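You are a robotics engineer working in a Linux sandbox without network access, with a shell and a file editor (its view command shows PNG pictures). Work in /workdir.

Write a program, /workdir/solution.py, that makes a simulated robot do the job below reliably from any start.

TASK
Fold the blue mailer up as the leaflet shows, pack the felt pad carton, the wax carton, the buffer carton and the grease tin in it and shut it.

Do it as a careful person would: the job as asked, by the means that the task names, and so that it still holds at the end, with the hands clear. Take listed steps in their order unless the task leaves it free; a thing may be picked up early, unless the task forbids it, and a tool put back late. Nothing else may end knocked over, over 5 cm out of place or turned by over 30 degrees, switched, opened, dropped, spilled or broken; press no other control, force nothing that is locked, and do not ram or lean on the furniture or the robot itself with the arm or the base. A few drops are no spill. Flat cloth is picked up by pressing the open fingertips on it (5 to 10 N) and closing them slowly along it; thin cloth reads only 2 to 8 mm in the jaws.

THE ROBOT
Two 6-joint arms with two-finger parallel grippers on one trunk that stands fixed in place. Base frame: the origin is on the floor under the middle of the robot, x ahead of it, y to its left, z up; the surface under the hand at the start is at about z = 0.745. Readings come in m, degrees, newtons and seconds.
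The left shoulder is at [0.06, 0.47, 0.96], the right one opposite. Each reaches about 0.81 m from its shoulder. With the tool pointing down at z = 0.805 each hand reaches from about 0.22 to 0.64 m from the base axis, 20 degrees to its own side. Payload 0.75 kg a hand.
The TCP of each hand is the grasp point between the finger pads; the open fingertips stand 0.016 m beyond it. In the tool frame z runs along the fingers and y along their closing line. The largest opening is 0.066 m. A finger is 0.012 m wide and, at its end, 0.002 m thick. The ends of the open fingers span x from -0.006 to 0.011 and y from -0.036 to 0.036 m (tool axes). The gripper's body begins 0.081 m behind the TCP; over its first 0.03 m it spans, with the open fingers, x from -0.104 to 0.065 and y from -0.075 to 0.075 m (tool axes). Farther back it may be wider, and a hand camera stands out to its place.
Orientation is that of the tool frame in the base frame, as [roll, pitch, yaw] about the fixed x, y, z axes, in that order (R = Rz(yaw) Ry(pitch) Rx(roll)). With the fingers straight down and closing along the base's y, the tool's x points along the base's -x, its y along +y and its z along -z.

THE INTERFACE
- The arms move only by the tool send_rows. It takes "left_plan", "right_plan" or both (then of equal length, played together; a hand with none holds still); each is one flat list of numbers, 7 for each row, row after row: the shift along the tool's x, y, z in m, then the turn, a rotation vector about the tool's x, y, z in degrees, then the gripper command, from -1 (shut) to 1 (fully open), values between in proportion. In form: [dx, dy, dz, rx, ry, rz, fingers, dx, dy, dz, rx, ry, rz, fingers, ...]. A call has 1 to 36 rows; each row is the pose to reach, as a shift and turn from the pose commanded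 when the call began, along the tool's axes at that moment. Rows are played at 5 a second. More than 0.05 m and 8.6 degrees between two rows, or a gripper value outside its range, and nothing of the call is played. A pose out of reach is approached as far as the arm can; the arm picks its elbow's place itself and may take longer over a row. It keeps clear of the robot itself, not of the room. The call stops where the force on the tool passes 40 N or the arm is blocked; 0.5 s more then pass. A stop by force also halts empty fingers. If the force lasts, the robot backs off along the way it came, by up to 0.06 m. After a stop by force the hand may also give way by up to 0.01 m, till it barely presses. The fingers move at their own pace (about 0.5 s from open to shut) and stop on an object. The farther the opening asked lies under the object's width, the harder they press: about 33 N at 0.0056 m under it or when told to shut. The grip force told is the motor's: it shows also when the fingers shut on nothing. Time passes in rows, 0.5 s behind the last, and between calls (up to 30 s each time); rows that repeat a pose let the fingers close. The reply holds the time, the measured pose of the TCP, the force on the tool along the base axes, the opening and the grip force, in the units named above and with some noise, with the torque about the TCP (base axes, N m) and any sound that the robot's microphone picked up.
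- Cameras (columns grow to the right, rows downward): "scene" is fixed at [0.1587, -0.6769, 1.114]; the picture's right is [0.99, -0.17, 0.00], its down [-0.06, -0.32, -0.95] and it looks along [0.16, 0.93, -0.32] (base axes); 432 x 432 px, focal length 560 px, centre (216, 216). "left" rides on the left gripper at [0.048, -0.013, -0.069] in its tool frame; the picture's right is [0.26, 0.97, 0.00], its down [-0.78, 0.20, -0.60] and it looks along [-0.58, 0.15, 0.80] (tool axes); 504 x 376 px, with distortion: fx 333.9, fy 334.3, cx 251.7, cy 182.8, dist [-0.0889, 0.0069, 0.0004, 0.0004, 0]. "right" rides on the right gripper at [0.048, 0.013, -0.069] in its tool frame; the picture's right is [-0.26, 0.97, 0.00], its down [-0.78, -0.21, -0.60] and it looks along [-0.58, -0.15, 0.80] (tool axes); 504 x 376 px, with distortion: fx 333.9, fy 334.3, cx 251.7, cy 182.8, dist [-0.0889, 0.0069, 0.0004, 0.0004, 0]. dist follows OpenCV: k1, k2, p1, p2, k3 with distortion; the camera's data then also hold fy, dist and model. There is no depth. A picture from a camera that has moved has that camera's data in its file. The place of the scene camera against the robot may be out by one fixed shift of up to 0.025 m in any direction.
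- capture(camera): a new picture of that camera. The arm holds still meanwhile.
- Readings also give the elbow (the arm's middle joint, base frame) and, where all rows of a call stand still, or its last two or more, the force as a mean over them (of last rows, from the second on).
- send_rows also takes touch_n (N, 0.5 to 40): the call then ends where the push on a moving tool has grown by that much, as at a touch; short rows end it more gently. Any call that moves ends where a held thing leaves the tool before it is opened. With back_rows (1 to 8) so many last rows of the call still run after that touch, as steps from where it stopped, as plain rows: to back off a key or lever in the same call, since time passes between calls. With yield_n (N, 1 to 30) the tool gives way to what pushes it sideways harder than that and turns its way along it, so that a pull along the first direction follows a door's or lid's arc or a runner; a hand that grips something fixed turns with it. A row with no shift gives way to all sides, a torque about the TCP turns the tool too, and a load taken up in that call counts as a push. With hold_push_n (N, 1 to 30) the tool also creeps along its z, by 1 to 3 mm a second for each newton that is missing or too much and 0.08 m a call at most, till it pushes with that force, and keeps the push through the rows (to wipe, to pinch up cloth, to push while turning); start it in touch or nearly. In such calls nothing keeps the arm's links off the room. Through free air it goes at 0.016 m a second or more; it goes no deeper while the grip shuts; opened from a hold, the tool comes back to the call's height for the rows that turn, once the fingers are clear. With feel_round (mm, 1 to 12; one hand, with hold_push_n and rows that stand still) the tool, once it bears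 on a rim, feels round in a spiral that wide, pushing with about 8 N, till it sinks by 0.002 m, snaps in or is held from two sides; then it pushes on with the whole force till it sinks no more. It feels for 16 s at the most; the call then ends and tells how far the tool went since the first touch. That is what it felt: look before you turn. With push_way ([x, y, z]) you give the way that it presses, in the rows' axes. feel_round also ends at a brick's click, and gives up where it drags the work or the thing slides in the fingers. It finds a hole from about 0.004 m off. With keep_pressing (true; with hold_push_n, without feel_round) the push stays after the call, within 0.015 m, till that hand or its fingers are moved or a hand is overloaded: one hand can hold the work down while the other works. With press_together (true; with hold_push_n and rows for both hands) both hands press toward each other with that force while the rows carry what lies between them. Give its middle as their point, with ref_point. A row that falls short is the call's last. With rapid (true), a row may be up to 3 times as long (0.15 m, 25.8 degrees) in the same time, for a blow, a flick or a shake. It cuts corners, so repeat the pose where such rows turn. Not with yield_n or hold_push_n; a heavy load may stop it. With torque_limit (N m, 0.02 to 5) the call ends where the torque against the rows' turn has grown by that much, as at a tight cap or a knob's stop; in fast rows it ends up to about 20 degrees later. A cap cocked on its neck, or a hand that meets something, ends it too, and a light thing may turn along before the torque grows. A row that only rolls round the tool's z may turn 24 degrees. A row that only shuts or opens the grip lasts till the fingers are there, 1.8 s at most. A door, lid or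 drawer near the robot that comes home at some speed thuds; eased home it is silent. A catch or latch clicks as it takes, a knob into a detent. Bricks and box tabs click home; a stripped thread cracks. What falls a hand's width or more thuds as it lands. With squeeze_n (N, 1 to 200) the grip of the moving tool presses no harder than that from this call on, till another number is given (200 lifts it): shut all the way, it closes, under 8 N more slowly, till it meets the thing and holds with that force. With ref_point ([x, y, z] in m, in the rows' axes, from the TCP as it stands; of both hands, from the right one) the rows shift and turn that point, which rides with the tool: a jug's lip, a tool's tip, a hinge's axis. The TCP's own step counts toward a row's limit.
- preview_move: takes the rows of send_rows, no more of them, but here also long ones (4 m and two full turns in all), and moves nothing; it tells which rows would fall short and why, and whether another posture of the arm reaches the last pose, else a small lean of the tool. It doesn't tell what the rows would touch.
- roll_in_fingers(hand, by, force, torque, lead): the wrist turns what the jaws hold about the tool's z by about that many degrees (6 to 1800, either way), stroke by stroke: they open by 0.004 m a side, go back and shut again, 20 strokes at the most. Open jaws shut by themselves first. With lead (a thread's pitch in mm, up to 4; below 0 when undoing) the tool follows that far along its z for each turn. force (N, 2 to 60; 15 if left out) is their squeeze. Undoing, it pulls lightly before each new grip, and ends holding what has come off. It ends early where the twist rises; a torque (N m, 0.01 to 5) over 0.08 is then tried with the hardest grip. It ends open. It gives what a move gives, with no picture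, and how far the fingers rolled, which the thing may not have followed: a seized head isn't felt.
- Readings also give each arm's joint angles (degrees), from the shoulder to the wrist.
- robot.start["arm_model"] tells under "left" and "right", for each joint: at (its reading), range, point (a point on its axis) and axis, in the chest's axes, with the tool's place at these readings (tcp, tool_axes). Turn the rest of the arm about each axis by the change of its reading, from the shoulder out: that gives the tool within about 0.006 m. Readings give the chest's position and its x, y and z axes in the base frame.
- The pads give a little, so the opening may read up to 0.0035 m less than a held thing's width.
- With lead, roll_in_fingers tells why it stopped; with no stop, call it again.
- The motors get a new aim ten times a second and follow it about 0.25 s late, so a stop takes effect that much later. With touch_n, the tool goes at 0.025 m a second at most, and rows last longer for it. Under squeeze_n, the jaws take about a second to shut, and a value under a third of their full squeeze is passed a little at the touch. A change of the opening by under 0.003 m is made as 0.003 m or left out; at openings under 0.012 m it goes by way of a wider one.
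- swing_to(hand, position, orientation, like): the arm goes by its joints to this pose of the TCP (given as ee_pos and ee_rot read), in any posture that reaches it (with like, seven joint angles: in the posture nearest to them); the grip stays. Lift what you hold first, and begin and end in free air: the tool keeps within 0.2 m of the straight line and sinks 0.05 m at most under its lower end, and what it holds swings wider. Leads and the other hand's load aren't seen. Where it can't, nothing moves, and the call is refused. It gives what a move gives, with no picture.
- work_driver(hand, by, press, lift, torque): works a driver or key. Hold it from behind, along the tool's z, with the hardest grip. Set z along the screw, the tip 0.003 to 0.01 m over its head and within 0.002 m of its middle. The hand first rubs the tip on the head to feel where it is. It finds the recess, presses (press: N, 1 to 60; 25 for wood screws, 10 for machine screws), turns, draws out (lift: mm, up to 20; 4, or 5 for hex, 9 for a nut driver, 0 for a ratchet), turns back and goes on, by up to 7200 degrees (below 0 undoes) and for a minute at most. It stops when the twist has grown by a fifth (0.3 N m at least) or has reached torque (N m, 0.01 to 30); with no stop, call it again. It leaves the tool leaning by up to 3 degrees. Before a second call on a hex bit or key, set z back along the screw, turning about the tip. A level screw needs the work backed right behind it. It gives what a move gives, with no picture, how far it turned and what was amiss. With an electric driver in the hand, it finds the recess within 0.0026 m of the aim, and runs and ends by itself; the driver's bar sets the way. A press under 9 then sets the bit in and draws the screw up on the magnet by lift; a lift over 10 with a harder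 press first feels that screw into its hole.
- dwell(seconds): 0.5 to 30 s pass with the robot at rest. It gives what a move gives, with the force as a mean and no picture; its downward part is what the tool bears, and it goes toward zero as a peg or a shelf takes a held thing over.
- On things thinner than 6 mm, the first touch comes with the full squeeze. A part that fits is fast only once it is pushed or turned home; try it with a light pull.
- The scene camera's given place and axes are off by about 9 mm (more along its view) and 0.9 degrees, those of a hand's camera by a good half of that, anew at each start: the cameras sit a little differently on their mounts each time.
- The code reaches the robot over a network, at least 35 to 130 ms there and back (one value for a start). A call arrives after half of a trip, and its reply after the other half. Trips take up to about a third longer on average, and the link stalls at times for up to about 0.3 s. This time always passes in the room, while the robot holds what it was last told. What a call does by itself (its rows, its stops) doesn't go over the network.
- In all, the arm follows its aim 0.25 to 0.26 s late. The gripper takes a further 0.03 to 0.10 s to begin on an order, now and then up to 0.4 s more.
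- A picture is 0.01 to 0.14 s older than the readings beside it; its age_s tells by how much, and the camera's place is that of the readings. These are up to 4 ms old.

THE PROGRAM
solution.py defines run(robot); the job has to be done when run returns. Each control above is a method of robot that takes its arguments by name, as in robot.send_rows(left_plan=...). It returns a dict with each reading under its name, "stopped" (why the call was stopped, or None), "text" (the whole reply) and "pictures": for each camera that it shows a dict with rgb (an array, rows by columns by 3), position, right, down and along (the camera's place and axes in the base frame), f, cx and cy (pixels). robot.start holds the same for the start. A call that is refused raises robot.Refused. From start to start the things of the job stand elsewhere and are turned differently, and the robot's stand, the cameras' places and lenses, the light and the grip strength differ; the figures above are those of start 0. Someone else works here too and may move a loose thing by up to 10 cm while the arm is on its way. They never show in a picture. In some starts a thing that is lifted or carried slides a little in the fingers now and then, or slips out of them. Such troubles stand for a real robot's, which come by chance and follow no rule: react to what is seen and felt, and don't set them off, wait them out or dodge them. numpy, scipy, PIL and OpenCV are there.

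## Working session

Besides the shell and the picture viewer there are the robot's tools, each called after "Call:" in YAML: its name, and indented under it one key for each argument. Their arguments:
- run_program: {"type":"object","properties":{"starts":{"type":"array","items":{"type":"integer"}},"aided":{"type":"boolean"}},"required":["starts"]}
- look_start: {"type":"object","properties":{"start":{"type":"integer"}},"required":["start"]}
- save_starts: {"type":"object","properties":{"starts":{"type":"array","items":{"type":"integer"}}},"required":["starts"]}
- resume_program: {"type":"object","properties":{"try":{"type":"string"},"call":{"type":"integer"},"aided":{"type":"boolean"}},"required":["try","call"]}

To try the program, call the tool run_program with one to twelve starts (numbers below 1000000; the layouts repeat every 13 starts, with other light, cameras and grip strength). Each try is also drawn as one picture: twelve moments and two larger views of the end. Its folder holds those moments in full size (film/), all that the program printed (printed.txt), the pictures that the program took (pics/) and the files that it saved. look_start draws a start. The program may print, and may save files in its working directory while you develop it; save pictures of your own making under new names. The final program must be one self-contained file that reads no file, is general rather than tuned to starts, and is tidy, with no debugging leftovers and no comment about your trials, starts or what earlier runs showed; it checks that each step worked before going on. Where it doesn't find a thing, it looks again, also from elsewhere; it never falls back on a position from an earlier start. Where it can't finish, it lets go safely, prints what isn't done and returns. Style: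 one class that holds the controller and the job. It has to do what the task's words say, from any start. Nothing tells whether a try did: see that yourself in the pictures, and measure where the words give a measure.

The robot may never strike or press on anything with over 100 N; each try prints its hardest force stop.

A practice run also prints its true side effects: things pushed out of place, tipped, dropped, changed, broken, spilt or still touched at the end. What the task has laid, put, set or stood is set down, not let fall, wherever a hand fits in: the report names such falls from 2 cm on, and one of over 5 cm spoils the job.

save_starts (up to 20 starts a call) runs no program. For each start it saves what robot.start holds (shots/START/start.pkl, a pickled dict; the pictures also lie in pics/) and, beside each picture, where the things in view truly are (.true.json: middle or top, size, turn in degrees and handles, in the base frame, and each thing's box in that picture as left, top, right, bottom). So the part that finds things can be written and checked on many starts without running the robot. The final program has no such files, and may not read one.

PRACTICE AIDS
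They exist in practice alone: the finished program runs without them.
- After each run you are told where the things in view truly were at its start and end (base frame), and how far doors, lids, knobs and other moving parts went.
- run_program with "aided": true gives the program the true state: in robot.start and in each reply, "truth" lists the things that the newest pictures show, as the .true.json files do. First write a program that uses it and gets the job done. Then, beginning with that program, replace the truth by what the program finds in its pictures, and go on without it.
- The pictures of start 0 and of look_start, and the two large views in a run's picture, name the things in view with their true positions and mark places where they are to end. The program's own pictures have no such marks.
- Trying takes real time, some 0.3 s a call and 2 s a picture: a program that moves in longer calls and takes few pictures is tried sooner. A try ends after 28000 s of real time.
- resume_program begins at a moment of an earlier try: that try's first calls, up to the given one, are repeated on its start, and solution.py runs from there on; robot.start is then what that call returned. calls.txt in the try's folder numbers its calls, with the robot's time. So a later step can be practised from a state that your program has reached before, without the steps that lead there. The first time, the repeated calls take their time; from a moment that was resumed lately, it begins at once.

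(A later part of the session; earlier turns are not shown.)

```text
sliding: the left arm was stopped: stopped in row 4 (left hand): the force on the tool passed its limit at 40 N (the readings are from after the stop); the commanded pose is now the measured one
The mailer is folded, packed and shut.

start 166: the program ran to its end; ended at 1529 s after 874 calls; force stops 0; side effects: none; picture: runs/143_start166/film.png
truly, at the start (base frame, m): blue mailer middle [0.286, 0.108, 0.746], turned -69.0 degrees; felt pad carton middle [0.571, -0.287, 0.763], turned -109.0 degrees; blue mailer inside top [0.29, 0.109, 0.748], turned -69.0 degrees; wax carton middle [0.507, -0.266, 0.763], turned -109.0 degrees; buffer carton middle [0.444, -0.245, 0.763], turned -109.0 degrees; grease tin middle [0.365, -0.262, 0.763], turned -109.0 degrees; spares board middle [0.479, -0.256, 0.749], turned -109.0 degrees; blue mailer front wall middle [0.199, 0.074, 0.746], turned to 0.0 degrees (shut 90.0, open 0.0); blue mailer right outer wall middle [0.335, -0.019, 0.746], turned to 0.0 degrees (shut 90.0, open 0.0); blue mailer right front ear middle [0.245, -0.044, 0.746], turned to -0.0 degrees (shut 90.0, open 0.0); blue mailer right wall top middle [0.348, -0.053, 0.746], turned to 0.0 degrees (shut 90.0, open 0.0); blue mailer back wall middle [0.374, 0.142, 0.746], turned to -0.0 degrees (shut 90.0, open 0.0); blue mailer right back ear middle [0.418, 0.022, 0.746], turned to 0.0 degrees (shut 90.0, open 0.0); blue mailer right inner wall middle [0.36, -0.085, 0.746], turned to 0.0 degrees (shut 90.0, open 0.0); blue mailer left outer wall middle [0.237, 0.235, 0.746], turned to 0.0 degrees (shut 90.0, open 0.0); blue mailer left back ear middle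 [0.327, 0.26, 0.746], turned to 0.0 degrees (shut 90.0, open 0.0)
truly, at the end (base frame, m): blue mailer left wall top middle [0.446, 0.166, 0.812], turned to 81.0 degrees (shut 90.0, open 0.0); blue mailer right wall top middle [0.373, -0.02, 0.812], turned to 81.0 degrees (shut 90.0, open 0.0); blue mailer left lid wing middle [0.443, 0.157, 0.785], turned to 92.8 degrees (shut 90.0, open 0.0); blue mailer left outer wall middle [0.447, 0.169, 0.779], turned to 89.6 degrees (shut 90.0, open 0.0); blue mailer left inner wall middle [0.445, 0.162, 0.781], turned to 98.3 degrees (shut 90.0, open 0.0); blue mailer right lid wing middle [0.376, -0.012, 0.785], turned to 92.5 degrees (shut 90.0, open 0.0); blue mailer right inner wall middle [0.374, -0.017, 0.781], turned to 98.3 degrees (shut 90.0, open 0.0); blue mailer right outer wall middle [0.371, -0.024, 0.779], turned to 89.6 degrees (shut 90.0, open 0.0); blue mailer lid middle [0.409, 0.073, 0.809], turned to 91.0 degrees (shut 90.0, open 0.0); blue mailer front wall middle [0.352, 0.095, 0.779], turned to 89.2 degrees (shut 90.0, open 0.0); blue mailer tuck flap middle [0.354, 0.094, 0.778], turned to 88.6 degrees (shut 90.0, open 0.0); blue mailer back wall middle [0.466, 0.05, 0.779], turned to 91.2 degrees (shut 90.0, open 0.0); mailer leaflet middle [0.755, 0.147, 0.878], turned -85.0 degrees; spares board middle [0.479, -0.256, 0.749], turned -109.0 degrees
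truly, parts that move: blue mailer front wall turns from 90 (shut) to 0 (open) degrees: 0 at the start, 0 to 147.9 on the way, 89.2 at the end; blue mailer right outer wall turns from 90 (shut) to 0 (open) degrees: 0 at the start, 0 to 90.4 on the way, 89.6 at the end; blue mailer right front ear turns from 90 (shut) to 0 (open) degrees: -0 at the start, -9 to 165.6 on the way, 89.5 at the end; blue mailer right wall top turns from 90 (shut) to 0 (open) degrees: 0 at the start, 0 to 108.9 on the way, 81 at the end; blue mailer back wall turns from 90 (shut) to 0 (open) degrees: -0 at the start, -0 to 147.2 on the way, 91.2 at the end; blue mailer right back ear turns from 90 (shut) to 0 (open) degrees: 0 at the start, -9.3 to 148.3 on the way, 89.6 at the end; blue mailer right inner wall turns from 90 (shut) to 0 (open) degrees: 0 at the start, -1.1 to 116.9 on the way, 98.3 at the end; blue mailer left outer wall turns from 90 (shut) to 0 (open) degrees: 0 at the start, 0 to 90.4 on the way, 89.6 at the end
The mailer is folded, packed and shut.
```

```bash
cd /workdir; python3 dev/chk.py 143_start155 143_start156 143_start157 143_start158 143_start159 143_start160 && cp /tmp/chk.png /tmp/chk1.png; python3 dev/chk.py 143_start161 143_start162 143_start163 143_start164 143_start165 143_start166; python3 -c "
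import cv2,numpy as np
cv2.imwrite('/tmp/chk.png',np.vstack([cv2.imread('/tmp/chk1.png'),cv2.imread('/tmp/chk.png')]))"; cmp solution.py dev/clean_139.py && cmp solution.py runs/143_start166/solution.py && echo same; grep swing runs/143_start164/calls.txt | tail -14 | tr '\n' ';'
```

```text
same
520 1013.8 s swing_to;549 1073.2 s swing_to;692 1273.2 s swing_to;695 1277.1 s swing_to;696 1277.9 s swing_to;699 1281.7 s swing_to;803 1431.9 s swing_to;804 1432.7 s swing_to;813 1445.4 s swing_to;855 1535.4 s swing_to;866 1551.4 s swing_to;892 1601.7 s swing_to;908 1630.1 s swing_to;909 1631.0 s swing_to;
```

View /tmp/chk.png

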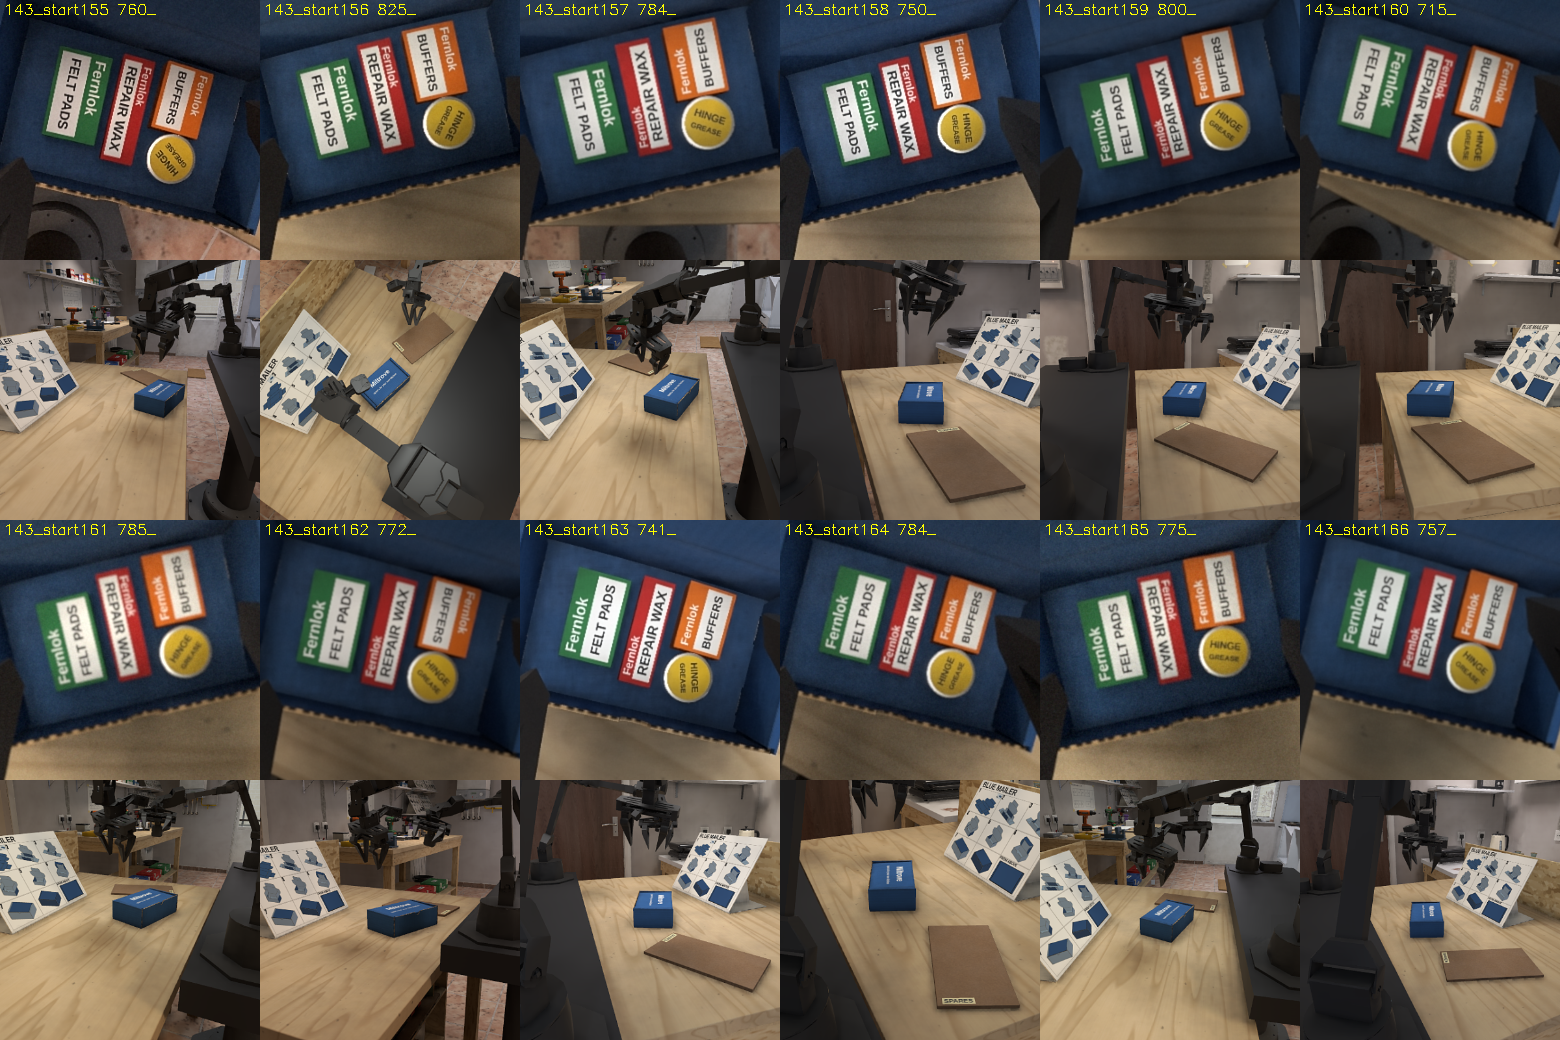

